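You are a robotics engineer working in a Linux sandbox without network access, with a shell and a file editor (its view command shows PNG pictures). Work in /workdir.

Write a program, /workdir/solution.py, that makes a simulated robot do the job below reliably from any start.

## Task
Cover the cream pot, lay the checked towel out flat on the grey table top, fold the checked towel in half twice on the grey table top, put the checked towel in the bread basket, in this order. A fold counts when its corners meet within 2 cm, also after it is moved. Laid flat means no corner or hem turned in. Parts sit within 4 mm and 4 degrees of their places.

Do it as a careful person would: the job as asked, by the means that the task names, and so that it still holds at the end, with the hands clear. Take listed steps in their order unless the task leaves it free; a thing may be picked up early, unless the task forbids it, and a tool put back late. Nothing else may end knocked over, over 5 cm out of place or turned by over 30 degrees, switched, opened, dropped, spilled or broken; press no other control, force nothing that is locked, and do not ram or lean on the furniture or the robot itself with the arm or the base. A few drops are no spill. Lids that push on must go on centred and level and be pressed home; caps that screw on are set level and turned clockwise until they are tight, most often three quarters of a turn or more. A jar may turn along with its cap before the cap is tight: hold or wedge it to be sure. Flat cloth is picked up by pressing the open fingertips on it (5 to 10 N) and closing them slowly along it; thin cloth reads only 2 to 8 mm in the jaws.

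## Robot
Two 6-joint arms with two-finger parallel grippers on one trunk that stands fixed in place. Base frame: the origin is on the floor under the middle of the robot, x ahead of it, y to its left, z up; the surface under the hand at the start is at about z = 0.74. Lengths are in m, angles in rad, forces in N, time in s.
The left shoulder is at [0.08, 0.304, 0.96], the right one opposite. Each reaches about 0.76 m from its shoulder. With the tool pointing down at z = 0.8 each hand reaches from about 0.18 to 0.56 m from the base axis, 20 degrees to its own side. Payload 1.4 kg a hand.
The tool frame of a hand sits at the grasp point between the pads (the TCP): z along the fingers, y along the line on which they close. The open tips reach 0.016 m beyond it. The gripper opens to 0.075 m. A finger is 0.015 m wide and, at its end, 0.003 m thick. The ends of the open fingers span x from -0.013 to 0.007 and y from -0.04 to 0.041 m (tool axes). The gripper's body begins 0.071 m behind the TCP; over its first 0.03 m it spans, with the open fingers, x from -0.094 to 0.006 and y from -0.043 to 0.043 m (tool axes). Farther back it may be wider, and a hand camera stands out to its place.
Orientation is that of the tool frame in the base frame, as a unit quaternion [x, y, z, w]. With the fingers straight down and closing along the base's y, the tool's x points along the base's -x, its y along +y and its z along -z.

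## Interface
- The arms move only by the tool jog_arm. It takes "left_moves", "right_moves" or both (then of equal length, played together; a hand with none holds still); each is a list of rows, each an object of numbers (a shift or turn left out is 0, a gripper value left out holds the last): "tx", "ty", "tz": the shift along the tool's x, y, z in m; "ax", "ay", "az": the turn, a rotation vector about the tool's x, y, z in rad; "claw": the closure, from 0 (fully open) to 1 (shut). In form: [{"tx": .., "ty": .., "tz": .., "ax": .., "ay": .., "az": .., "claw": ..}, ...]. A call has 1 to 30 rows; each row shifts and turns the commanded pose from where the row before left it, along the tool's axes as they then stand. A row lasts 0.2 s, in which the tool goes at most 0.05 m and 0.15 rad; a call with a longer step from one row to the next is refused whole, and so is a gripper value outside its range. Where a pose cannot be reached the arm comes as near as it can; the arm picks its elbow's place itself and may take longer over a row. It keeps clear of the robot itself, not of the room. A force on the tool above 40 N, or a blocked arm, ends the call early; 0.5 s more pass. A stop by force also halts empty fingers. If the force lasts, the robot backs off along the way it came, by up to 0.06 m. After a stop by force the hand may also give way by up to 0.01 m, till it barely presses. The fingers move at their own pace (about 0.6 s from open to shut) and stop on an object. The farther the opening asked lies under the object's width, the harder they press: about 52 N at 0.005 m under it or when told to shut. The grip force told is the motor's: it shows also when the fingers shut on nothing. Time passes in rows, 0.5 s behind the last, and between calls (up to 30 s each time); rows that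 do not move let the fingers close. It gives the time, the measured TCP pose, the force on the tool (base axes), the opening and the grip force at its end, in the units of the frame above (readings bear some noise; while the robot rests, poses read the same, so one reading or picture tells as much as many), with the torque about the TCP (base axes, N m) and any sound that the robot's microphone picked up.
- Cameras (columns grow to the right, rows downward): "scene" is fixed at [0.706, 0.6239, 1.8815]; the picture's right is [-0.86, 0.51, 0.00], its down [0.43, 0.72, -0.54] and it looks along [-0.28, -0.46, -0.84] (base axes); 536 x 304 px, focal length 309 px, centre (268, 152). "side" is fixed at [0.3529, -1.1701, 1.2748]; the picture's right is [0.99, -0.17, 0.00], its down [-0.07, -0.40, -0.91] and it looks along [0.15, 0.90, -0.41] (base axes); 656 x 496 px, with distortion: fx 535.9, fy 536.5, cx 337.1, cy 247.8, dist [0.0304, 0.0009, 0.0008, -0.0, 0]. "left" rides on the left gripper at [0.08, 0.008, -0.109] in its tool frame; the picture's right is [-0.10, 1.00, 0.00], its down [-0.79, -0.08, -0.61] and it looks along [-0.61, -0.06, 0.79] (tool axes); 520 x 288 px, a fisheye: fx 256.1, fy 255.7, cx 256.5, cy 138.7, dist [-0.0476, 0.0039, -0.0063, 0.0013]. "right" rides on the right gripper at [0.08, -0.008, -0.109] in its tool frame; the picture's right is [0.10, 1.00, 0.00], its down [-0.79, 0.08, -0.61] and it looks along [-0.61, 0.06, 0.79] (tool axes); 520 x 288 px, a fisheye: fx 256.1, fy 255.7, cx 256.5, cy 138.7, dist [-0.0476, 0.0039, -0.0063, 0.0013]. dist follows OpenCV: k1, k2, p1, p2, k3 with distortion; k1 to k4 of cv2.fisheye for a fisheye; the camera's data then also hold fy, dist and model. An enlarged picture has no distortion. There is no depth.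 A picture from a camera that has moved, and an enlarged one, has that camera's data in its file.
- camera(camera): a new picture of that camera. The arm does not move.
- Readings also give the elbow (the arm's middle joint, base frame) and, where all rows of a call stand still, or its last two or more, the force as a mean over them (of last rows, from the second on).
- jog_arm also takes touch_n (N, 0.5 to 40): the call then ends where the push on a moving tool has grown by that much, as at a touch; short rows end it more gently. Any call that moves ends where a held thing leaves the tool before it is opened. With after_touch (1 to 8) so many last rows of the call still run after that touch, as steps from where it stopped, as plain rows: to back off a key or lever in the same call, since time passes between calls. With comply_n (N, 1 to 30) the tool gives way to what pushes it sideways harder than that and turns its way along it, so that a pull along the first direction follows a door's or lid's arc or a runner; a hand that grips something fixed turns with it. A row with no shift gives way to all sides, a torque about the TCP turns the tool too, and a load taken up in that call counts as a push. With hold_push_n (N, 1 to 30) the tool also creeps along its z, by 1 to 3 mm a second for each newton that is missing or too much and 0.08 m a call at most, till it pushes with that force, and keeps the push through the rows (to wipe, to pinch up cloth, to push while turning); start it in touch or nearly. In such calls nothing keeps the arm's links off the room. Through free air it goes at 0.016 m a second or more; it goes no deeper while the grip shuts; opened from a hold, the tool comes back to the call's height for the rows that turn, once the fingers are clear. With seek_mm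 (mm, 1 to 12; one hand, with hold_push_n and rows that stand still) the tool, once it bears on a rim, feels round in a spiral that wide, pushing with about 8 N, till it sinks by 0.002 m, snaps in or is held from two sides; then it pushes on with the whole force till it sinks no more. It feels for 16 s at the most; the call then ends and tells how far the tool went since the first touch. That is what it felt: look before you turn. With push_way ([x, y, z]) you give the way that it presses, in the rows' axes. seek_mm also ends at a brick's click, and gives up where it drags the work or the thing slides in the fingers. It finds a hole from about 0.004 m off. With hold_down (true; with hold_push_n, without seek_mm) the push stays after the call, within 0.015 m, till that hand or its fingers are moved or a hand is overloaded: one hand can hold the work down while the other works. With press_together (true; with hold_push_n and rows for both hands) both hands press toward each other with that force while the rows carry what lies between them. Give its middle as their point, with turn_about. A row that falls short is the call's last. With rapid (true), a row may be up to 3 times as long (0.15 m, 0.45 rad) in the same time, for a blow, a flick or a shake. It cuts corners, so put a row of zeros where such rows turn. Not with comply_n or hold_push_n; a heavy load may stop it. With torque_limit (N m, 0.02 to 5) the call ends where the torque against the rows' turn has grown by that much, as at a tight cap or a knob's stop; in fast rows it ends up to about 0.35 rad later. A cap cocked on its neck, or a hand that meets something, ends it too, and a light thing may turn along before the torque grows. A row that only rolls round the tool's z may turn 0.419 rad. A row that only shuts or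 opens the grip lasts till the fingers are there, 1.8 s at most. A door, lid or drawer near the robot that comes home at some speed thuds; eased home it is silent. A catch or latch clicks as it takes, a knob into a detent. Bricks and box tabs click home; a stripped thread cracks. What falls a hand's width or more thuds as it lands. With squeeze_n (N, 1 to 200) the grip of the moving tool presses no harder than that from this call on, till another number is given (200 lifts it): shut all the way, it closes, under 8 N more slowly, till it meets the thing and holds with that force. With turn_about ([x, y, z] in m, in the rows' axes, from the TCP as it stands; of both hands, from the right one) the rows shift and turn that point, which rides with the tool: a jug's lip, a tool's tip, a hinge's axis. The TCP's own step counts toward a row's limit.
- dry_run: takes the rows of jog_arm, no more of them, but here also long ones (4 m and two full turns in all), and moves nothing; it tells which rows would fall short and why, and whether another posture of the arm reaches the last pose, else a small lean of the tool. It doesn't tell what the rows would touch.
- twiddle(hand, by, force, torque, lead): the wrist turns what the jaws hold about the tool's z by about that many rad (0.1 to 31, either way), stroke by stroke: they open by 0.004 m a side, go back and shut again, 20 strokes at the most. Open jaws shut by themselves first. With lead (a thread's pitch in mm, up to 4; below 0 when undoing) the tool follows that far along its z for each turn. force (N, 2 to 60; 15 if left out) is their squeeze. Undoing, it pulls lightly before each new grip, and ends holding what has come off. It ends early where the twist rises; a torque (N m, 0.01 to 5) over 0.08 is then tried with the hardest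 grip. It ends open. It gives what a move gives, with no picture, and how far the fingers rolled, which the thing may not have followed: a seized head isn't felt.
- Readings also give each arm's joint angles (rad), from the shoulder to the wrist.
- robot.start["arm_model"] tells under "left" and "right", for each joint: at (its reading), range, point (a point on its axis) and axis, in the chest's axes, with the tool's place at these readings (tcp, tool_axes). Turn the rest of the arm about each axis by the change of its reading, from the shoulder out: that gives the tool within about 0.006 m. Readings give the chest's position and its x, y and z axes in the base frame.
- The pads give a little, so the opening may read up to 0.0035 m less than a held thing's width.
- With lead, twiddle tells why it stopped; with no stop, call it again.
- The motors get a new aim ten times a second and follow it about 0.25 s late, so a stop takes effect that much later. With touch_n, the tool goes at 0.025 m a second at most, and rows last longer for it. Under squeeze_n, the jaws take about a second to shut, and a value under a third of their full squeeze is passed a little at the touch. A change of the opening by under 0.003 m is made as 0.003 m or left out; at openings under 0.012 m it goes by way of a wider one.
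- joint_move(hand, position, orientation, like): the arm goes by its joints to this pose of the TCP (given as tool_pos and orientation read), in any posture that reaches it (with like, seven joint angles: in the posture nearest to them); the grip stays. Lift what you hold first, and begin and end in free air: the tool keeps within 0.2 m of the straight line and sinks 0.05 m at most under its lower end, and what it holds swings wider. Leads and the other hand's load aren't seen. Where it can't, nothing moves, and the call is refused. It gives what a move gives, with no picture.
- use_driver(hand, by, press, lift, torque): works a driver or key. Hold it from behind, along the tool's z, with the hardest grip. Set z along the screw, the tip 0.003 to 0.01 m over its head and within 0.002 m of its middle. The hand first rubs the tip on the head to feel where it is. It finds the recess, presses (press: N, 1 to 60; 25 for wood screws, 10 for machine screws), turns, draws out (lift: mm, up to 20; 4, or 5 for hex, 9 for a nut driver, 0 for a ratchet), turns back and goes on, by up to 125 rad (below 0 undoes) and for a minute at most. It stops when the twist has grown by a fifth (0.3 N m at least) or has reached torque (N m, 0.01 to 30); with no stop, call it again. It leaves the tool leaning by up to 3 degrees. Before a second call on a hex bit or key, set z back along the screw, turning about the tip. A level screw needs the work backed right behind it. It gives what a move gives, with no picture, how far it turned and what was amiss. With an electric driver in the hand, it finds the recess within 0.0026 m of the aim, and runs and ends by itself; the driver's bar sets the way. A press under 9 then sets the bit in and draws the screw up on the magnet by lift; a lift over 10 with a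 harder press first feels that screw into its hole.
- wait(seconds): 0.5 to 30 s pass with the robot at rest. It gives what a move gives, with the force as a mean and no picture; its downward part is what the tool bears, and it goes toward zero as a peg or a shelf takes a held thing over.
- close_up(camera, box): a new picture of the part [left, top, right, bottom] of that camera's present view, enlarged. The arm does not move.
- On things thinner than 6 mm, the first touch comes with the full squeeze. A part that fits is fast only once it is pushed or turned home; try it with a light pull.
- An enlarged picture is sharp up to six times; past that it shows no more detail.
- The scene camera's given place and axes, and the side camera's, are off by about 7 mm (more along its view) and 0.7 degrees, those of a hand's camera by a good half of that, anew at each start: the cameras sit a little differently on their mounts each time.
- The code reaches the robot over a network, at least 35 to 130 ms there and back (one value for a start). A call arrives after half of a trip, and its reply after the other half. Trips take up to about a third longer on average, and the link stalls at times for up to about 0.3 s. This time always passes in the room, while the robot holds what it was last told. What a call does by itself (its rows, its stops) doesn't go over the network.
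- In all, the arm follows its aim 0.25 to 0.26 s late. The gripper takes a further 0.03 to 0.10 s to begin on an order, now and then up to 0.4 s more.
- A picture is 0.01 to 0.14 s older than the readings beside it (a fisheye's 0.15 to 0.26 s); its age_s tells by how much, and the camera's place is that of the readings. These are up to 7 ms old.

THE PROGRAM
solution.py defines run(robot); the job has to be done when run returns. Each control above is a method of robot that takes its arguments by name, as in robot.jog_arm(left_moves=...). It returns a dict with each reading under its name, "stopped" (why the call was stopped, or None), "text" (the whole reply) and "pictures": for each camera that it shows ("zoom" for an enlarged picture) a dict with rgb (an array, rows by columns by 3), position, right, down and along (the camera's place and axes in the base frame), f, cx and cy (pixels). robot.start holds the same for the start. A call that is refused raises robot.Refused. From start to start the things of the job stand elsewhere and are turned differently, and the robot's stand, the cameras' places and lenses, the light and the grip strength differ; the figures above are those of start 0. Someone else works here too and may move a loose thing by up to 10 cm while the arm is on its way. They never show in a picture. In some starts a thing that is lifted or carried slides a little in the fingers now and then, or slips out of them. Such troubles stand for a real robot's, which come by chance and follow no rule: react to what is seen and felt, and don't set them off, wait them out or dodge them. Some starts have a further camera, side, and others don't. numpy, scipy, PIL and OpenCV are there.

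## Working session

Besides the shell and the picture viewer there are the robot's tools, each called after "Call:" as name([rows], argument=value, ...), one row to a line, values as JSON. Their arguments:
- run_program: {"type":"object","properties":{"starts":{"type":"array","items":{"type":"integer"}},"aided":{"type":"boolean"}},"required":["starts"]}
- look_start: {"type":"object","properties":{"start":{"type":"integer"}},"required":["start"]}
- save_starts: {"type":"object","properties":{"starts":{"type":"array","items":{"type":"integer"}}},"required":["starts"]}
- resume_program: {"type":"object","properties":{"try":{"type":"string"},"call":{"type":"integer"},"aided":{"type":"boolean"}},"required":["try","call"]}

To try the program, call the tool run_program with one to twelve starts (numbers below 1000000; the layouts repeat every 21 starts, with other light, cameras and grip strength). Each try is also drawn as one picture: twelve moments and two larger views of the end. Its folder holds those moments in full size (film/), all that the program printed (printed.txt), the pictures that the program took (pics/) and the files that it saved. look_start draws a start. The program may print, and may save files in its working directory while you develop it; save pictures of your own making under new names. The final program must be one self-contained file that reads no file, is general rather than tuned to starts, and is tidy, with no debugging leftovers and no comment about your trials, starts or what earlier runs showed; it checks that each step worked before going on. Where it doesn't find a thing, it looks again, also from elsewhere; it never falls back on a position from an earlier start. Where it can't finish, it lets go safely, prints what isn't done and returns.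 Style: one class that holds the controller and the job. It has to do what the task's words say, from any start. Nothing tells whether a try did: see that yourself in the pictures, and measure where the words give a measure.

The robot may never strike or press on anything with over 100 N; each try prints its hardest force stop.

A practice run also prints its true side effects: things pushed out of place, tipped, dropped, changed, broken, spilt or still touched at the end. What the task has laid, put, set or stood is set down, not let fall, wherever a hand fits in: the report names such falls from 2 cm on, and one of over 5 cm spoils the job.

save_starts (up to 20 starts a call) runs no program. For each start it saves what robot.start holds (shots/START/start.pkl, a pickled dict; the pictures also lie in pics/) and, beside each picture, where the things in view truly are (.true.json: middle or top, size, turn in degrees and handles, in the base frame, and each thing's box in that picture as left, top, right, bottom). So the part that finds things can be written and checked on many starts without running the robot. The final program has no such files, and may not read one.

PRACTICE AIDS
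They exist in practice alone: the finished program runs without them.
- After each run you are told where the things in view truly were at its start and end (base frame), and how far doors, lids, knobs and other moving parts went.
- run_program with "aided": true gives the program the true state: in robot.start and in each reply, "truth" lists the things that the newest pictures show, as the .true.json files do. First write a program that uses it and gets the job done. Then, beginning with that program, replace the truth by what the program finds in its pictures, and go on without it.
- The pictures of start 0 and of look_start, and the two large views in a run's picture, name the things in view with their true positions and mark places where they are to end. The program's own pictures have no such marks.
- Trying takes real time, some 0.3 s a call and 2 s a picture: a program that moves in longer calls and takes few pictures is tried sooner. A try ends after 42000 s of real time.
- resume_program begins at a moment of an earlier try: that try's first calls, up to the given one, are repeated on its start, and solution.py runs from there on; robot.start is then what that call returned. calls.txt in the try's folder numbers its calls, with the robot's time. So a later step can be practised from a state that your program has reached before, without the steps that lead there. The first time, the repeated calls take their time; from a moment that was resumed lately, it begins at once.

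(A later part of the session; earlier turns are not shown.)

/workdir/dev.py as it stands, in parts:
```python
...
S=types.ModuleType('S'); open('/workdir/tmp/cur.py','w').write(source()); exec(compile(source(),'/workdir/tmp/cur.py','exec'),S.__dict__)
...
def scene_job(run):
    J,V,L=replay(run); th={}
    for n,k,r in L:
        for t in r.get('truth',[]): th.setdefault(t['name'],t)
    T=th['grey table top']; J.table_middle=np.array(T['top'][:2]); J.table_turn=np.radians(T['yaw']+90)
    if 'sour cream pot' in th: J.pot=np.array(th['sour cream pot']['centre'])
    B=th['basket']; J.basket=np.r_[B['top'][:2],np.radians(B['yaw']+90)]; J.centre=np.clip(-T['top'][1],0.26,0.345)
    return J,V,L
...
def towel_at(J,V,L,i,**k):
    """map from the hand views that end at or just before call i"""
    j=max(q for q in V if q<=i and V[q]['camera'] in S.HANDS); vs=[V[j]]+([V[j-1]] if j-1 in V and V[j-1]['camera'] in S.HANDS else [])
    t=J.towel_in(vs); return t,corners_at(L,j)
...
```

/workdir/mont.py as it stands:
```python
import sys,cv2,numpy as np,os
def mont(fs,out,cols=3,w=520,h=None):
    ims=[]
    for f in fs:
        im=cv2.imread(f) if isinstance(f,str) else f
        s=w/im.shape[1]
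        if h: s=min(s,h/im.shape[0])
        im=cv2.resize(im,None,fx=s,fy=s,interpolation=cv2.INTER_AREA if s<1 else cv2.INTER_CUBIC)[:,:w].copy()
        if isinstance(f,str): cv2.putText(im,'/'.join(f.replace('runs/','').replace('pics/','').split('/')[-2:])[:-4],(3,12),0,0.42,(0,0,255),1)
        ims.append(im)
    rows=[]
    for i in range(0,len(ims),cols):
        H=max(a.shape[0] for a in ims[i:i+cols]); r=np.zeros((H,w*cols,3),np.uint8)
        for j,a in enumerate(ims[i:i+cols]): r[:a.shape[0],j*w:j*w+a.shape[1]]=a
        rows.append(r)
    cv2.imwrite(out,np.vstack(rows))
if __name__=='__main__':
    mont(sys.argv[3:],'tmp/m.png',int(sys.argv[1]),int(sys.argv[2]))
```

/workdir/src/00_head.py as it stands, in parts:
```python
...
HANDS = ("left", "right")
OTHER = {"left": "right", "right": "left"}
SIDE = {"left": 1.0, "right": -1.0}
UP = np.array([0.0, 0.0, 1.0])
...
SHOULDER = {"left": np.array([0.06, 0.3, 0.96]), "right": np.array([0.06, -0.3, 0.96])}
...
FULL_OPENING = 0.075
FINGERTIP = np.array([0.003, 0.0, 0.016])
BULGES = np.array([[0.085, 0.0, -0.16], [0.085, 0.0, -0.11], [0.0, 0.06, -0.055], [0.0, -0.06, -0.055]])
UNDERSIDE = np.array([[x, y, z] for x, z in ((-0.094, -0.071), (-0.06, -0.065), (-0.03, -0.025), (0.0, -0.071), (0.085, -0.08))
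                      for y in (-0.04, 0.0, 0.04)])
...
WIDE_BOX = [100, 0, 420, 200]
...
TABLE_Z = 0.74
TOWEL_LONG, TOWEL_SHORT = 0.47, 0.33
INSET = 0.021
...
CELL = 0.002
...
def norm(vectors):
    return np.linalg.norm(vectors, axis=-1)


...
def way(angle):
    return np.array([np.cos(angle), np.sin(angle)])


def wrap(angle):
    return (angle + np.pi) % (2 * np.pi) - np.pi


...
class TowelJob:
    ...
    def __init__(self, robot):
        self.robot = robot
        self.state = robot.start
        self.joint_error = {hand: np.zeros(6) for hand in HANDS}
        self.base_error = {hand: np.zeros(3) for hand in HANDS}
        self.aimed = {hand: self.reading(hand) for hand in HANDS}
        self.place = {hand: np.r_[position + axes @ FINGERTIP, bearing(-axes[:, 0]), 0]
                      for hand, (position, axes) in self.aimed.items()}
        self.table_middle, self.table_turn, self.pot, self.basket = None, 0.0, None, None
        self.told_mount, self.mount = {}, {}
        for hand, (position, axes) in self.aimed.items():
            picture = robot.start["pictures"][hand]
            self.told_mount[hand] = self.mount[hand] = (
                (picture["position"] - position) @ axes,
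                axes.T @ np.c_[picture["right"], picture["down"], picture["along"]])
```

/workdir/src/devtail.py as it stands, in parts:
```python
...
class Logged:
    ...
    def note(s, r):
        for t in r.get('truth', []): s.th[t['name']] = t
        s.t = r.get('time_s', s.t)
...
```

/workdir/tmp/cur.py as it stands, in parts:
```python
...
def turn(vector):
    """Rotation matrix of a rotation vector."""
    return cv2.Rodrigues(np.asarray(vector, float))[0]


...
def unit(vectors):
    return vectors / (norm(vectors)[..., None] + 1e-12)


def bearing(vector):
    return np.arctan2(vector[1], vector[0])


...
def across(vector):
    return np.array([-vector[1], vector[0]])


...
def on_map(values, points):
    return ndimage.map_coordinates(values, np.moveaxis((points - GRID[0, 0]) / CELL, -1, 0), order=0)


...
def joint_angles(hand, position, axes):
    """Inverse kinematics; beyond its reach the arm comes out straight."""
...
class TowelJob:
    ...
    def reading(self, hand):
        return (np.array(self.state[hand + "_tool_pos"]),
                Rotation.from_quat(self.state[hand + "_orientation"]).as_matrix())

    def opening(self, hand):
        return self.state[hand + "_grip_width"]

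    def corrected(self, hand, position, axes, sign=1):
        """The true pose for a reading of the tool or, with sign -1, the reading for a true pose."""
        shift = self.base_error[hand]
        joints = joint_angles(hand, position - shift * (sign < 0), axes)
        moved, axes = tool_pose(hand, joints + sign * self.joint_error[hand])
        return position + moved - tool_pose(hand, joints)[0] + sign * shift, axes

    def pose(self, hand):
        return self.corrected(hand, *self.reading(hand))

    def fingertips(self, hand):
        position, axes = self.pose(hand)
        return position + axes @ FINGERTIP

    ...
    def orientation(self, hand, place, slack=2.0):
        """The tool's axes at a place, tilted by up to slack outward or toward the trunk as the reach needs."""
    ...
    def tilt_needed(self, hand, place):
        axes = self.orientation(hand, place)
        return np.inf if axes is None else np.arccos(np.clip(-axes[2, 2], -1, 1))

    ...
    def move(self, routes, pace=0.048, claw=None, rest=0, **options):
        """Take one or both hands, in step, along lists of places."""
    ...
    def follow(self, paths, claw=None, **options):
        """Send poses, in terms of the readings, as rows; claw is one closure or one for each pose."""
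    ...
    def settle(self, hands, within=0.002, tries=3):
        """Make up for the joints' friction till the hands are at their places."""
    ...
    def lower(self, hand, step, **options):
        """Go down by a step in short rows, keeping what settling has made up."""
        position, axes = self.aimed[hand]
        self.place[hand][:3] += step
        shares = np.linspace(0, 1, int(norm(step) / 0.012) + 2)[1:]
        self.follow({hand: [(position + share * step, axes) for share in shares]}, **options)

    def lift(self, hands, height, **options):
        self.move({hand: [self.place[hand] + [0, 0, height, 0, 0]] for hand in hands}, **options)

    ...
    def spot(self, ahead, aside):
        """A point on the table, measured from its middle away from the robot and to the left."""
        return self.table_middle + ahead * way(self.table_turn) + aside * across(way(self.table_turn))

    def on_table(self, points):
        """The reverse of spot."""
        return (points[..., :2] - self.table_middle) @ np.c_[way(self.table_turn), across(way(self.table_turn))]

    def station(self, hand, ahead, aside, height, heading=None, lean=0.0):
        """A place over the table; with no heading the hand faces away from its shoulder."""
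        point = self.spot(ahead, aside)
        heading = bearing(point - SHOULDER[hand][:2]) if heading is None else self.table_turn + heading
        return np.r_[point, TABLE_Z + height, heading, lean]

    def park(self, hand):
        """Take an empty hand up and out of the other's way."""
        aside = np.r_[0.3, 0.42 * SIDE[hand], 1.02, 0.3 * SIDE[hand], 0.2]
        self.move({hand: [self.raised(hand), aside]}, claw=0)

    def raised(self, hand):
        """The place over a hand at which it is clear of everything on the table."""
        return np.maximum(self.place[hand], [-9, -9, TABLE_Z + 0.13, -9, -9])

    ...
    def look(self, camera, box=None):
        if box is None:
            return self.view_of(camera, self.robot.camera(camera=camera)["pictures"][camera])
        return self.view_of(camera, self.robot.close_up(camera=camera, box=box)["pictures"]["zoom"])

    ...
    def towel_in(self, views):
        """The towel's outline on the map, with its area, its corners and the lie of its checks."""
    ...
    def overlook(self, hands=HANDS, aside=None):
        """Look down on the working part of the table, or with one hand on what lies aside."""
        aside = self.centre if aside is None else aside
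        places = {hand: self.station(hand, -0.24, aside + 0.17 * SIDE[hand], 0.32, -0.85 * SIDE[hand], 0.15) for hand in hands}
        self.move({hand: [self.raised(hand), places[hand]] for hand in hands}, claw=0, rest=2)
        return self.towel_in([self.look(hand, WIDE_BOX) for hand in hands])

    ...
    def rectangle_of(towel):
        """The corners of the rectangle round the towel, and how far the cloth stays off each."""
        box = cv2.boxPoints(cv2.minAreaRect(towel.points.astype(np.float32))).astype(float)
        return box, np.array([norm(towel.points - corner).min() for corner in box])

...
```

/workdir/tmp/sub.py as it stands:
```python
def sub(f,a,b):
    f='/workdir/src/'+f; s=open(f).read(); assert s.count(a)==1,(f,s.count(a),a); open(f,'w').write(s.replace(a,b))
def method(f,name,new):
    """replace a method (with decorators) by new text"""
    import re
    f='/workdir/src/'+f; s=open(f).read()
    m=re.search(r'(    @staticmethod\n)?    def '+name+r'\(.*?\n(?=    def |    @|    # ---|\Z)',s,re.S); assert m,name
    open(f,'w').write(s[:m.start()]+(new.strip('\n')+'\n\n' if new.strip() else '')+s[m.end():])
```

View /workdir/tmp/m.png

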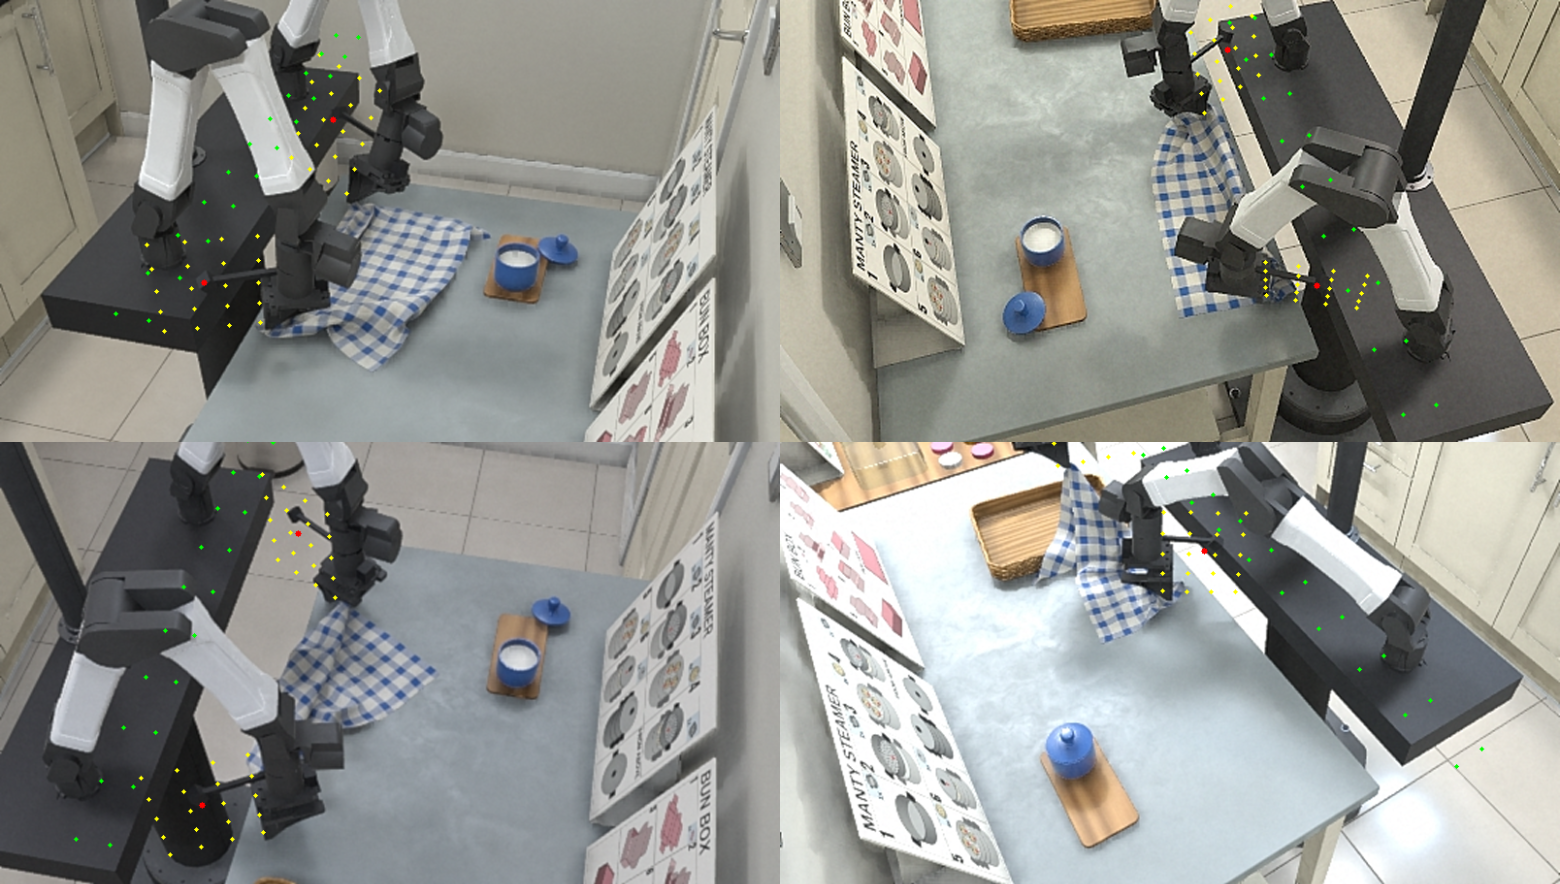

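```bash
cd /workdir && export OMP_NUM_THREADS=1 && python3 - <<'E'
from dev import *
for s,i0,i,h in ((0,60,60,'left'),(4,74,76,'right'),(8,72,74,'right'),(2,74,78,'right')):
    J,V,L=scene_job(f'010_start{s}'); print('==',s,J.joint_error[h].round(3),J.base_error[h])
    j=max(q for q in range(i0) if 'left_tool_pos' in L[q][2]); J.state=L[j][2]; p,A=J.reading(h)
    for c in range(i0,i+1):
        n,k,r=L[c]
        if h+'_moves' not in k: continue
        for m,row in enumerate(k[h+'_moves']):
            p=p+A@[row['tx'],row['ty'],row['tz']]; A=A@S.turn([row['ax'],row['ay'],row['az']]); P,B=J.corrected(h,p,A)
            if m>=len(k[h+'_moves'])-2 or (s==0 and m>=13): print(c,m+1,'tip',(P+B@S.FINGERTIP).round(3),'cam',(P+B@[.085,0,-.11]).round(3),'z',B[:,2].round(2),'q',S.joint_angles(h,p,A).round(2))
        J.state=r; P,B=J.pose(h); print('   got tip',J.fingertips(h).round(3),'cam',(P+B@[.085,0,-.11]).round(3),'q',S.joint_angles(h,*J.reading(h)).round(2),np.round(r[h+'_force']))
E
```

```text
== 0 [ 0.005  0.012  0.009 -0.101 -0.034 -0.019] [-0.0198  0.0096  0.0036]
60 14 tip [0.28  0.364 0.868] cam [0.209 0.408 0.993] z [ 0.01 -0.02 -1.  ] q [0.12 0.1  2.1  1.01 0.02 0.67]
60 15 tip [0.266 0.364 0.849] cam [0.194 0.408 0.974] z [ 0.01 -0.02 -1.  ] q [0.12 0.08 2.21 0.93 0.02 0.68]
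60 16 tip [0.251 0.364 0.83 ] cam [0.179 0.408 0.954] z [ 0.01 -0.02 -1.  ] q [0.13 0.07 2.31 0.84 0.02 0.68]
60 17 tip [0.236 0.364 0.81 ] cam [0.167 0.408 0.937] z [-0.02 -0.02 -1.  ] q [0.14 0.09 2.38 0.76 0.02 0.69]
60 18 tip [0.229 0.365 0.801] cam [0.168 0.408 0.931] z [-0.08 -0.01 -1.  ] q [0.13 0.16 2.37 0.77 0.03 0.69]
60 19 tip [0.221 0.365 0.791] cam [0.169 0.407 0.925] z [-0.14 -0.01 -0.99] q [0.13 0.23 2.36 0.78 0.04 0.68]
60 20 tip [0.206 0.365 0.772] cam [0.168 0.407 0.911] z [-0.24 -0.01 -0.97] q [0.13 0.35 2.35 0.76 0.06 0.68]
   got tip [0.235 0.309 0.859] cam [0.158 0.393 0.958] q [ 0.28  0.07  2.24  1.06 -0.43  0.69] [ 1. -2. -1.]
== 4 [-0.004 -0.002  0.005 -0.065 -0.008 -0.016] [-0.014  -0.0005 -0.0004]
74 19 tip [ 0.242 -0.339  0.78 ] cam [ 0.172 -0.382  0.906] z [-0.02  0.02 -1.  ] q [-0.08  0.19  2.43  0.6   0.03 -0.58]
74 20 tip [ 0.225 -0.339  0.762] cam [ 0.173 -0.382  0.896] z [-0.14  0.02 -0.99] q [-0.07  0.32  2.4   0.62  0.02 -0.58]
   got tip [ 0.228 -0.318  0.768] cam [ 0.168 -0.38   0.892] q [-0.15  0.3   2.38  0.67  0.2  -0.58] [ 0. 16.  0.]
75 1 tip [ 0.225 -0.352  0.753] cam [ 0.174 -0.384  0.891] z [-0.15 -0.07 -0.99] q [-0.05  0.37  2.41  0.57 -0.08 -0.58]
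75 2 tip [ 0.224 -0.365  0.745] cam [ 0.175 -0.386  0.885] z [-0.15 -0.17 -0.97] q [-0.04  0.42  2.42  0.51 -0.17 -0.57]
   got tip [ 0.222 -0.321  0.746] cam [ 0.168 -0.379  0.873] q [-0.11  0.39  2.4   0.58  0.16 -0.58] [-0. 25.  6.]
76 2 tip [ 0.225 -0.39   0.755] cam [ 0.175 -0.39   0.897] z [-0.13 -0.33 -0.93] q [-0.02  0.4   2.45  0.49 -0.33 -0.58]
76 3 tip [ 0.225 -0.39   0.755] cam [ 0.175 -0.39   0.897] z [-0.13 -0.33 -0.93] q [-0.02  0.4   2.45  0.49 -0.33 -0.58]
   got tip [ 0.216 -0.303  0.749] cam [ 0.164 -0.369  0.873] q [-0.09  0.38  2.41  0.6   0.22 -0.57] [0. 3. 1.]
== 8 [-0.004  0.011  0.008 -0.07  -0.027  0.041] [-0.0158 -0.      0.0023]
72 1 tip [ 0.225 -0.333  0.758] cam [ 0.164 -0.381  0.887] z [-0.11  0.1  -0.99] q [-0.13  0.32  2.42  0.58  0.11 -0.61]
72 2 tip [ 0.224 -0.341  0.747] cam [ 0.167 -0.382  0.879] z [-0.12  0.03 -0.99] q [-0.1   0.36  2.43  0.53  0.04 -0.62]
   got tip [ 0.225 -0.323  0.744] cam [ 0.165 -0.377  0.87 ] q [-0.12  0.37  2.42  0.53  0.16 -0.62] [ 0. 18.  2.]
73 2 tip [ 0.22  -0.365  0.754] cam [ 0.166 -0.39   0.892] z [-0.13 -0.13 -0.98] q [-0.07  0.34  2.45  0.52 -0.11 -0.64]
73 3 tip [ 0.22  -0.365  0.754] cam [ 0.166 -0.39   0.892] z [-0.13 -0.13 -0.98] q [-0.07  0.34  2.45  0.52 -0.11 -0.64]
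   got tip [ 0.22  -0.326  0.741] cam [ 0.161 -0.378  0.869] q [-0.1   0.36  2.45  0.49  0.13 -0.63] [ 3. 25.  2.]
74 1 tip [ 0.221 -0.384  0.765] cam [ 0.17  -0.395  0.906] z [-0.14 -0.23 -0.96] q [-0.07  0.33  2.43  0.55 -0.22 -0.65]
74 2 tip [ 0.221 -0.384  0.765] cam [ 0.17  -0.395  0.906] z [-0.14 -0.23 -0.96] q [-0.07  0.33  2.43  0.55 -0.22 -0.65]
   got tip [ 0.22  -0.308  0.742] cam [ 0.16  -0.366  0.867] q [-0.07  0.36  2.45  0.5   0.19 -0.58] [0. 3. 1.]
== 2 [-0.009  0.017  0.007 -0.012  0.013 -0.009] [-0.0029 -0.0023  0.0074]
74 18 tip [ 0.333 -0.242  0.79 ] cam [ 0.262 -0.284  0.915] z [-0.    0.02 -1.  ] q [ 0.25  0.42  2.05  0.66  0.01 -0.25]
74 19 tip [ 0.317 -0.242  0.773] cam [ 0.246 -0.284  0.898] z [-0.    0.02 -1.  ] q [ 0.27  0.42  2.14  0.56  0.01 -0.24]
   got tip [ 0.332 -0.241  0.772] cam [ 0.256 -0.287  0.893] q [ 0.24  0.43  2.12  0.53  0.03 -0.25] [ 4.  4. -1.]
75 1 tip [ 0.31  -0.247  0.751] cam [ 0.241 -0.286  0.879] z [-0.03 -0.01 -1.  ] q [ 0.27  0.49  2.17  0.5  -0.01 -0.24]
   got tip [ 0.331 -0.242  0.755] cam [ 0.255 -0.287  0.877] q [ 0.24  0.48  2.14  0.47  0.03 -0.25] [-0.  4.  3.]
76 1 tip [ 0.299 -0.258  0.744] cam [ 0.235 -0.29   0.876] z [-0.05 -0.06 -1.  ] q [ 0.27  0.51  2.19  0.5  -0.06 -0.24]
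76 2 tip [ 0.299 -0.258  0.744] cam [ 0.235 -0.29   0.876] z [-0.05 -0.06 -1.  ] q [ 0.27  0.51  2.19  0.5  -0.06 -0.24]
   got tip [ 0.328 -0.244  0.751] cam [ 0.253 -0.288  0.874] q [ 0.24  0.49  2.15  0.46  0.02 -0.25] [-1.  5.  7.]
77 1 tip [ 0.291 -0.266  0.742] cam [ 0.23  -0.294  0.877] z [-0.08 -0.1  -0.99] q [ 0.27  0.52  2.2   0.51 -0.09 -0.25]
77 2 tip [ 0.291 -0.266  0.742] cam [ 0.23  -0.294  0.877] z [-0.08 -0.1  -0.99] q [ 0.27  0.52  2.2   0.51 -0.09 -0.25]
   got tip [ 0.327 -0.245  0.75 ] cam [ 0.252 -0.288  0.874] q [ 0.25  0.49  2.15  0.46  0.01 -0.25] [0. 7. 8.]
78 1 tip [ 0.291 -0.266  0.742] cam [ 0.23  -0.294  0.877] z [-0.08 -0.1  -0.99] q [ 0.27  0.52  2.2   0.51 -0.09 -0.25]
   got tip [ 0.313 -0.266  0.743] cam [ 0.243 -0.297  0.872] q [ 0.24  0.52  2.17  0.47 -0.07 -0.26] [0. 1. 2.]
```

```bash
cd /workdir && export OMP_NUM_THREADS=1
python3 - <<'E'
from dev import *
ims=[]
for s,i in ((6,111),(6,144),(7,159),(13,115),(13,241),(15,68),(0,124)):
    J,V,L=scene_job(f'010_start{s}'); t,C=towel_at(J,V,L,i)
    a,b=C[C[:,1].argmax()][:2],C[C[:,1].argmin()][:2]; d=S.unit(a-b); f=-S.across(d); m=(a+b)/2
    out=[]
    for ahead in (0.06,0.09,0.12):
        Z=m+f*ahead+np.outer(np.linspace(-.04,.04,9),d); w=S.on_map(t.weave*t.mask,Z).mean()*np.exp(-4j*S.bearing(d)); out.append((round(abs(w),2),round(np.degrees(np.angle(w)))))
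    fl=[]
    for c in sorted(C[:,:2],key=lambda c:-c[1])[1:3]:
        w=S.on_map(t.weave*t.mask,c-np.outer([.03,.045,.06],f)).mean()*np.exp(-4j*S.bearing(d)); fl.append(round(np.degrees(np.angle(w))))
    print(s,i,out,'flaps L,R',fl)
E
```

```text
6 111 [(np.float64(0.17), 176), (np.float64(0.29), -133), (np.float64(0.37), -133)] flaps L,R [-140, 119]
6 144 [(np.float64(0.85), -77), (np.float64(0.57), -78), (np.float64(0.38), 144)] flaps L,R [-88, 133]
7 159 [(np.float64(0.42), -122), (np.float64(0.87), -116), (np.float64(0.88), -116)] flaps L,R [-117, 125]
13 115 [(np.float64(0.27), 171), (np.float64(0.78), 144), (np.float64(0.83), 142)] flaps L,R [-101, 142]
13 241 [(np.float64(0.73), -160), (np.float64(0.84), -152), (np.float64(0.65), -153)] flaps L,R [-146, -172]
15 68 [(np.float64(0.75), -84), (np.float64(0.88), -83), (np.float64(0.81), -80)] flaps L,R [-99, -73]
0 124 [(np.float64(0.54), 164), (np.float64(0.8), 142), (np.float64(0.41), 138)] flaps L,R [-133, 143]
```

```bash
cd /workdir && cp -r src src_010
export OMP_NUM_THREADS=1; python3 - <<'E'
import sys; sys.path.insert(0,'tmp')
from sub import *
sub('00_head.py','''(0.0, -0.071), (0.085, -0.08))''','''(0.0, -0.071), (0.1, -0.11))''')
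sub('00_head.py','''BULGES = np.array([[0.085, 0.0, -0.16], [0.085, 0.0, -0.11], [0.0, 0.06, -0.055], [0.0, -0.06, -0.055]])''',
'''BULGES = np.array([[0.085, 0.0, -0.16], [0.085, 0.0, -0.11], [0.0, 0.06, -0.055], [0.0, -0.06, -0.055], [-0.044, 0.0, -0.24]])''')
E
cat > src/40_towel.py <<'E'
    # ------------------------------------------------------------------ handling cloth

    def grasp_place(self, hand, point, along):
        """The place on the table whose jaws close most nearly across a direction, with little lean."""
        outward = bearing(point - SHOULDER[hand][:2])
        choices = []
        for offset, flip, lean in itertools.product(np.arange(-12, 13) * 0.1, (0, np.pi), np.arange(-12, 19) * 0.05):
            roll = wrap(bearing(along) + flip + offset - outward)
            cost = abs(offset) + 0.7 * abs(lean) + 0.1 * abs(roll) + max(abs(roll) - 1.6, 0)
            choices.append((cost, outward + roll, lean))
        for _, heading, lean in sorted(choices):
            if all(self.orientation(hand, np.r_[point, TABLE_Z + height, heading, lean], 0) is not None
                   for height in (-0.035, 0.04)):
                return np.r_[point, TABLE_Z, heading, lean]
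        raise RuntimeError(f"the {hand} hand cannot reach the towel at {point.round(2)}")

    def pinch(self, hand, place, width, draw=(0, 0)):
        """Press the open fingertips on the table at a place, shut them and lift. Tells whether they caught cloth.

        While the jaws shut the hand is drawn along their line, so that one finger stays and the other sweeps.
        """
        closure, line = 1 - width / FULL_OPENING, across(way(place[3]))
        draw = np.r_[line * (line @ draw), 0]
        self.move({hand: [np.r_[place[:2], self.raised(hand)[2], place[3:]], place + [0, 0, 0.02, 0, 0]]}, claw=closure)
        self.settle([hand], 0.0025, 2)
        # The soft arm slides outward as it presses, so it aims a little toward its shoulder.
        self.lower(hand, np.r_[0.005 * unit(SHOULDER[hand][:2] - place[:2]), -0.03])
        position, axes = self.aimed[hand]
        shares = np.array([0, 0, 0.33, 0.67, 1, 1] if draw.any() else [0, 0, 1])
        claws = closure + (1 - closure) * (np.array([0, 0, 0, 0.33, 0.67, 1]) if draw.any() else shares)
        self.follow({hand: [(position + share * draw, axes) for share in shares]}, claws, hold_push_n=7,
                    push_way=(-UP @ axes).tolist())
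        self.place[hand][:3] += draw
        try:
            self.move({hand: [place + np.r_[draw[:2], 0.05, 0, 0]]}, pace=0.02)
        except RuntimeError:
            return False
        return self.holds(hand)

    def holds(self, hand):
        return 0.0011 < self.opening(hand) < 0.018

    def check_hold(self, hands):
        if not all(self.holds(hand) for hand in hands):
            raise RuntimeError("the towel has slipped from the jaws")

    def corner_pinch(self, hand, corner, grip):
        """The place, the opening and the draw with which a corner is pinched."""
        kind, inset = grip
        if kind == "D":
            return self.grasp_place(hand, corner.tip + inset * corner.inward, corner.inward), min(2 * inset + 0.01, 0.072), (0, 0)
        half = (inset + 0.008) / 2
        return self.grasp_place(hand, corner.tip + (inset - half) * corner.inward, across(corner.inward)), 2 * half, half * corner.inward

    def take_corner(self, hand, corner, grip=("D", INSET)):
        """Look at a corner from close by and pinch it."""
        for grip in (grip, ("D", 0.023), ("D", 0.03)):
            place = self.corner_pinch(hand, corner, grip)[0]
            self.move({hand: [self.raised(hand), place + [0, 0, 0.13, 0, 0]]}, claw=0, rest=2)
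            found = self.towel_in([self.look(hand, WIDE_BOX)]).corners
            found = [seen for seen in found if norm(seen.tip - corner.tip) < 0.05]
            corner = min(found, key=lambda seen: norm(seen.tip - corner.tip), default=corner)
            caught = self.pinch(hand, *self.corner_pinch(hand, corner, grip))
            self.note("pinched", hand, grip, caught, round(self.opening(hand), 4))
            if caught:
                self.grips[hand] = grip
                return corner
        raise RuntimeError("the jaws do not catch the corner")

    def take_hem(self, hem, grip=("D", INSET)):
        """Pinch both corners of a hem, the first giving slack for the second."""
        first = max(HANDS, key=lambda hand: norm(hem.corners[hand].tip - SHOULDER[hand][:2]))
        second = OTHER[first]
        self.take_corner(first, hem.corners[first], grip)
        slack = 0.025 * unit(hem.corners[second].tip - hem.corners[first].tip)
        self.move({first: [np.r_[self.place[first][:2] + slack, TABLE_Z + 0.03, self.place[first][3:]]]})
        self.take_corner(second, hem.corners[second], grip)
        self.check_hold(HANDS)

    def let_go(self, outward, style=(0.008, 0.045, 0), floor=TABLE_Z):
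        """Set the cloth down where it is held, open the jaws, draw them off it and take them up."""
        height, gap, comb = style
        self.move({hand: [np.r_[self.place[hand][:2], floor + height, self.place[hand][3:]]] for hand in outward}, pace=0.03)
        self.settle(outward, 0.004, 1)
        self.note("setting", *outward)
        self.grip(outward, gap)
        off = {hand: self.place[hand] + np.r_[comb * outward[hand], 0, 0, 0] for hand in outward}
        for hand, place in off.items():
            place[0] = max(place[0], min(self.place[hand][0], 0.2))
        self.move({hand: [place, place + [0, 0, 0.03, 0, 0], place + [0, 0, 0.1, 0, 0]] for hand, place in off.items()}, pace=0.02)

    def recover(self):
        """After a setback: set down on the table what the hands hold, and take them clear."""
        for hand in HANDS:
            if self.holds(hand):
                ahead, aside = np.clip(self.on_table(self.place[hand]), [-0.2, self.centre - 0.2], [-0.14, self.centre + 0.15])
                self.move({hand: [self.raised(hand), self.station(hand, ahead, aside, 0.06)]})
                self.let_go({hand: np.zeros(2)}, (0.02, 0.06, 0))
            self.park(hand)

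    # ------------------------------------------------------------------ laying the towel out flat

    def plumb_place(self, hand):
        """The place from which a hand lets the towel hang clear of the table."""
        point = np.array([min(0.4, self.table_middle[0] - 0.12), -0.0 * SIDE[hand] + 0.06 * SIDE[hand]])
        return np.r_[point, TABLE_Z + 0.68, bearing(point - SHOULDER[hand][:2]), 1.0]

    def take_lowest(self, hand):
        """Grasp in the air the lowest corner of the towel, which hangs from the other hand."""
        line = self.place[OTHER[hand]][:2]
        outward = bearing(line - SHOULDER[hand][:2])
        self.move({hand: [np.r_[line - 0.2 * way(outward - 0.5 * SIDE[hand]), 1.0, outward - 0.5 * SIDE[hand], 0.7]]}, claw=0, rest=3)
        self.look(hand)
        tip = self.true_tip(hand)
        for swing in (-0.5, 0.15):
            heading = outward + swing * SIDE[hand]
            self.move({hand: [np.r_[tip[:2] - 0.13 * way(heading), tip[2] + 0.04, heading, 0.85]]}, rest=3)
            self.look(hand)
            tip = self.true_tip(hand)
        heading = bearing(tip[:2] - SHOULDER[hand][:2])
        for _ in range(2):
            self.move({hand: [np.r_[tip[:2] - 0.055 * way(heading), tip[2] + 0.022, heading, 1.3]]}, rest=2)
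            self.look(hand)
            tip, before = self.true_tip(hand), tip
            if norm(tip - before) < 0.01:
                break
        self.move({hand: [np.r_[tip[:2] + 0.02 * way(heading), tip[2] + 0.022, heading, 1.4]]}, pace=0.025)
        self.settle([hand], 0.004, 1)
        self.look(hand, WIDE_BOX)
        self.grip([hand], 0)
        self.note("air", hand, round(self.opening(hand), 4), self.fingertips(hand) - self.true_tip(hand))
        self.check_hold([hand])

    def pass_over(self, hand):
        """Raise the corner that a hand holds, while the other comes down and lets go."""
        giver, top = OTHER[hand], self.plumb_place(hand)
        length = norm(self.place[hand][:3] - self.place[giver][:3])
        low = np.r_[top[:2] + [0, 0.17 * SIDE[giver]], top[2] - 0.8 * np.sqrt(length**2 - 0.17**2), self.place[giver][3], 0.6]
        level = (self.place[hand][2] + self.place[giver][2]) / 2 + 0.05
        self.move({hand: [np.r_[top[:2] + [0, 0.05 * SIDE[hand]], level, top[3:]], top],
                   giver: [np.r_[low[:2], level, low[3:]], low]}, pace=0.04)
        self.grip([giver], FULL_OPENING)
        self.move({giver: [low - np.r_[0.1 * way(low[3] - 0.5 * SIDE[giver]), 0, 0, 0]]})
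        self.check_hold([hand])

    def stretch(self, ahead, centre, height, heading, least, most):
        """Hang the towel between the hands and draw them apart till it is taut. Returns how far apart they are."""
        def places(apart):
            return {hand: self.station(hand, ahead, centre + apart / 2 * SIDE[hand], height, heading * SIDE[hand]) for hand in HANDS}

        ends = places(least)
        midway = {hand: (self.place[hand] + ends[hand]) / 2 for hand in HANDS}
        for place in midway.values():
            place[2] = max(place[2], TABLE_Z + 0.24)
        self.move({hand: [midway[hand], ends[hand]] for hand in HANDS}, pace=0.04)
        try:
            self.move({hand: [place] for hand, place in places(most).items()}, pace=0.012, touch_n=7)
        except RuntimeError:
            pass
        self.check_hold(HANDS)
        apart = norm(self.fingertips("left") - self.fingertips("right"))
        self.note("stretched", round(apart, 3), self.state["left_force"], self.state["right_force"])
        return apart

    def lay(self, centre, apart, heading, course):
        """Carry the towel, hanging between both hands, through (ahead, height) pairs."""
        routes = {hand: [self.station(hand, ahead, centre + apart / 2 * SIDE[hand], height, heading * SIDE[hand])
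                         for ahead, height in course] for hand in HANDS}
        self.move({hand: routes[hand][:1] for hand in HANDS}, pace=0.035, rest=4)
        self.check_hold(HANDS)
        self.note("hanging")
        self.move({hand: routes[hand][1:] for hand in HANDS}, pace=0.025, rest=1)
        self.check_hold(HANDS)

    def open_up(self, towel):
        """From a heap to both corners of a long hem, by way of the lowest corners and the diagonal."""
        middle = towel.points.mean(0)
        hand = "left" if middle[1] > -0.02 else "right"
        self.park(OTHER[hand])
        depth = ndimage.distance_transform_edt(towel.mask)[towel.mask] * CELL
        points = towel.points[depth > min(0.035, 0.8 * depth.max())]
        for side in (-0.1, 0.1, 0):
            point = points[norm(points - middle - [0.03, side]).argmin()]
            if self.pinch(hand, self.grasp_place(hand, point, point - SHOULDER[hand][:2]), 0.06):
                break
        self.check_hold([hand])
        self.move({hand: [self.place[hand] + [-0.02, 0, 0.2, 0, 0], self.plumb_place(hand)]})
        self.take_lowest(OTHER[hand])
        self.pass_over(OTHER[hand])
        self.take_lowest(hand)
        centre = np.clip(self.on_table(np.array([0.4, 0.0]))[1], self.basket_edge + 0.32, 0.28)
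        apart = self.stretch(-0.1, centre, 0.36, -1.0, 0.43, 0.6) - 0.025
        end = max(-0.29, self.on_table(np.array([0.24, 0.0]))[0])
        self.lay(centre, apart, -0.35, [(0.0, 0.33), (0.0, 0.3), (-0.17, 0.17), (end, 0.05)])
        towel = self.towel_in([self.look(hand) for hand in HANDS])
        zone = self.spot(end + 0.11, centre) + np.outer(np.linspace(-0.04, 0.04, 9), across(way(self.table_turn)))
        weave = on_map(towel.weave * towel.mask, zone).mean() * np.exp(-4j * self.table_turn)
        free = "right" if weave.imag > 0 else "left"
        self.note("shot", "weave", round(abs(weave), 2), round(np.degrees(np.angle(weave))), free)
        self.let_go({free: across(way(self.table_turn)) * SIDE[free]}, (0.025, 0.05, 0.02))
        towel = self.overlook([free], centre)
        apex = self.spot(end + 0.24, centre + 0.1 * SIDE[free])
        ahead = unit(apex - self.spot(end, centre))
        near = towel.points[norm(towel.points - apex) < 0.13]
        tip = near[(near @ ahead).argmax()]
        self.note("apex", apex, tip)
        self.take_corner(free, SimpleNamespace(tip=tip, inward=unit(towel.points[norm(towel.points - tip) < 0.04].mean(0) - tip)), ("D", 0.024))

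    def long_hems(self, towel):
        """Pairs of corners between which a long hem lies on top, the likeliest first."""
        hems = []
        for pair in itertools.combinations(towel.corners, 2):
            left, right = sorted(pair, key=lambda corner: -self.on_table(corner.tip)[1])
            length, along = norm(left.tip - right.tip), unit(left.tip - right.tip)
            inward = across(along) * np.sign(across(along) @ (left.inward + right.inward))
            strip = np.linspace(left.tip - 0.04 * along, right.tip + 0.04 * along, 30) + 0.025 * inward
            aligned = (on_map(towel.weave * towel.mask, strip) * np.exp(-4j * bearing(along))).real.mean()
            score = aligned - 4 * abs(length - TOWEL_LONG) + 0.15 * (left.likeness + right.likeness)
            if TOWEL_LONG - 0.11 < length < TOWEL_LONG + 0.025 and abs(along @ way(self.table_turn)) < 0.85:
                hems.append(SimpleNamespace(score=score, corners={"left": left, "right": right}, length=length,
                                            far=inward @ way(self.table_turn) < 0,
                                            clean=aligned > 0.55 and min(left.likeness, right.likeness) > 0.55))
        return sorted(hems, key=lambda hem: -hem.score)

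    def spread(self, away, style):
        """Let the towel hang from the long hem that is held and lay it out, away from the robot or toward it."""
        heading = np.clip(self.place["left"][3] - self.place["right"][3], -1.5, 1.5) / 2
        apart = self.stretch(-0.13, self.centre, 0.38, heading, 0.37, 0.48) - 0.012
        nearest = self.on_table(np.array([0.205, 0.0]))[0]
        if away and nearest < -0.33:
            start = max(nearest, -0.385)
            self.lay(self.centre, apart, heading, [(start + 0.02, 0.36), (start, 0.34), (start + 0.08, 0.27), (-0.07, 0.06), (-0.03, 0.03)])
        else:
            away, end = False, max(nearest - 0.02, -0.315)
            self.lay(self.centre, apart, min(heading, 0), [(0.02, 0.38), (0.02, 0.345), (-0.07, 0.275), (end + 0.04, 0.06), (end, 0.03)])
        forward = way(self.table_turn)
        self.let_go({hand: unit(forward * (1 if away else -1) + across(forward) * SIDE[hand]) for hand in HANDS}, style)

    def is_flat(self, towel):
        box, gaps = self.rectangle_of(towel)
        sides = np.sort(norm(box[1:3] - box[:2]))
        self.note("flat?", round(towel.area, 3), sides, gaps, self.on_table(box)[:, 0])
        return towel.area > 0.96 and gaps.max() < 0.014 and (abs(sides - [TOWEL_SHORT, TOWEL_LONG]) < 0.02).all()

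E
cat > src/50_fold.py <<'E'
    # ------------------------------------------------------------------ folding the towel and putting it away

    def frame_of(self, towel):
        """The middle of the rectangle round the towel, and the steps from there to its far and its left side."""
        box = self.rectangle_of(towel)[0]
        ahead, aside = sorted((box[1:3] - box[:2]) / 2, key=lambda step: -abs(unit(step) @ way(self.table_turn)))
        return box.mean(0), ahead * np.sign(ahead @ way(self.table_turn)), aside * np.sign(aside @ across(way(self.table_turn)))

    def fold_lengthwise(self, towel, grip, style):
        """Bring the far corners over onto the near ones."""
        middle, ahead, aside = self.frame_of(towel)
        forward, left = unit(ahead), unit(aside)
        corners = {hand: SimpleNamespace(tip=middle + ahead + aside * SIDE[hand], inward=-unit(forward + left * SIDE[hand]))
                   for hand in HANDS}
        self.take_hem(SimpleNamespace(corners=corners), grip)
        offsets, headings = {}, {}
        for hand in HANDS:
            kind, inset = self.grips[hand]
            offsets[hand] = (0.7 * inset - 0.004) * forward - (1.1 if kind == "D" else 0.8) * inset * left * SIDE[hand]
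            headings[hand] = self.place[hand][3] if kind == "D" else -1.65 * SIDE[hand]
        bases = {hand: middle - ahead + aside * SIDE[hand] for hand in HANDS}
        for hand in HANDS:
            bases[hand] = min((corner.tip for corner in towel.corners), key=lambda tip: norm(tip - bases[hand]))
            outward = bearing(bases[hand] - SHOULDER[hand][:2])
            headings[hand] = outward + np.clip(headings[hand] - outward, -1.7, 1.7)
        pull = max(0.24 - min(base[0] for base in bases.values()), 0)

        def places(back, height, share):
            return {hand: np.r_[bases[hand] + offsets[hand] + back * forward, TABLE_Z + height,
                                self.place[hand][3] * (1 - share) + headings[hand] * share, 0] for hand in HANDS}

        course = [places(0.25, 0.07, 0), places(0.15, 0.14, 0.5)]
        if pull > 0.02:
            course = [places(0.28, 0.08, 0), places(0.2 + pull, 0.15, 0.2), places(0.15 + pull, 0.15, 0.5)]
        course.append(places(0.04 + pull, 0.065, 1))
        self.move({hand: [step[hand] for step in course] for hand in HANDS}, pace=0.025, rest=2)
        self.check_hold(HANDS)
        self.note("shot", "mid fold")
        for hand in HANDS:
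            bases[hand] = self.true_corner(bases[hand] + pull * forward, hand)
        self.move({hand: [place] for hand, place in places(0, 0.03, 1).items()}, pace=0.02)
        self.check_hold(HANDS)
        self.let_go({hand: unit(left * SIDE[hand] - forward) for hand in HANDS}, style, TABLE_Z + 0.002)

    def take_end(self, hand, towel, side, share, depth=0.032, draw=1):
        """Pinch all layers at the towel's left or right end, sweeping them up with one finger."""
        middle, ahead, aside = self.frame_of(towel)
        self.park(OTHER[hand])
        inward, half = -side * unit(aside), (depth + 0.012) / 2
        edge = middle + side * aside + share * ahead
        strip = towel.points[abs((towel.points - edge) @ unit(ahead)) < 0.012]
        edge = edge + inward * ((strip - edge) @ inward).min()
        place = self.grasp_place(hand, edge + (depth - half) * inward, ahead)
        self.move({hand: [self.raised(hand), place + [0, 0, 0.13, 0, 0]]})
        caught = self.pinch(hand, place, 2 * half, draw * half * inward)
        self.note("pinched", hand, "end", caught, round(self.opening(hand), 4))
        if not caught:
            raise RuntimeError("the jaws do not catch the towel's end")

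    def fold_across(self, towel, share, depth, draw, pace, style):
        """Bring the left end over onto the right one."""
        middle, ahead, aside = self.frame_of(towel)
        self.take_end("left", towel, 1, share, depth, draw)
        left, heading = unit(aside), self.place["left"][3]
        end = middle - aside + share * ahead + (depth - 0.01) * left
        course = [np.r_[end + back * left, TABLE_Z + height, heading, 0]
                  for back, height in ((0.36, 0.09), (0.21, 0.18), (0.08, 0.12), (0.02, 0.06), (0, 0.035))]
        if pace < 0.04:
            self.move({"left": course[:3]}, pace=pace)
            self.note("shot2", "ears")
            course = course[3:]
        self.move({"left": course}, pace=pace)
        self.check_hold(["left"])
        self.note("shot2", "down")
        self.let_go({"left": -left}, style, TABLE_Z + 0.005)

    def put_in_basket(self, towel, share, depth, style):
        """Carry the folded towel by its open end, and lay it along the basket."""
        self.take_end("right", towel, -1, share, depth)
        aside = share * 0.075
        courses = [[np.r_[self.basket[:2] + step * way(heading), TABLE_Z + height, self.basket[2] - np.pi / 2, 0]
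                    for step, height in ((-0.14, 0.3), (-0.14, 0.245), (-0.06, 0.185), (0.085, 0.04), (0.085, 0.01))]
                   for heading in (self.basket[2], self.basket[2] + np.pi)]
        course = min(courses, key=lambda course: max(self.tilt_needed("right", place) for place in course))
        course = [place + np.r_[aside * way(place[3]), 0, 0, 0] for place in course]
        here = self.place["right"]
        self.move({"right": [np.r_[here[:2] + 0.06 * across(way(self.table_turn)), TABLE_Z + 0.15, here[3:]],
                             np.r_[here[:2] + 0.12 * across(way(self.table_turn)) + [0.03, 0], TABLE_Z + 0.3, here[3:]]]}, pace=0.03)
        self.note("shot2", "lifted")
        self.move({"right": course[:1]}, pace=0.03, rest=5)
        self.check_hold(["right"])
        self.note("shot2", "over basket")
        self.move({"right": course[1:-1]}, pace=0.02)
        self.let_go({"right": unit(course[-1][:2] - course[0][:2])}, (style[0], style[1], min(style[2], 0.02)), TABLE_Z + 0.01)
        self.park("right")
E
python3 - <<'E'
import sys; sys.path.insert(0,'/workdir/tmp')
from sub import *
sub('00_head.py','        self.told_mount, self.mount = {}, {}\n','        self.told_mount, self.mount, self.grips = {}, {}, {}\n')
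E
grep -n "touch" /workdir/runs/00*/calls.txt | head -3
```

```text
(no output)
```

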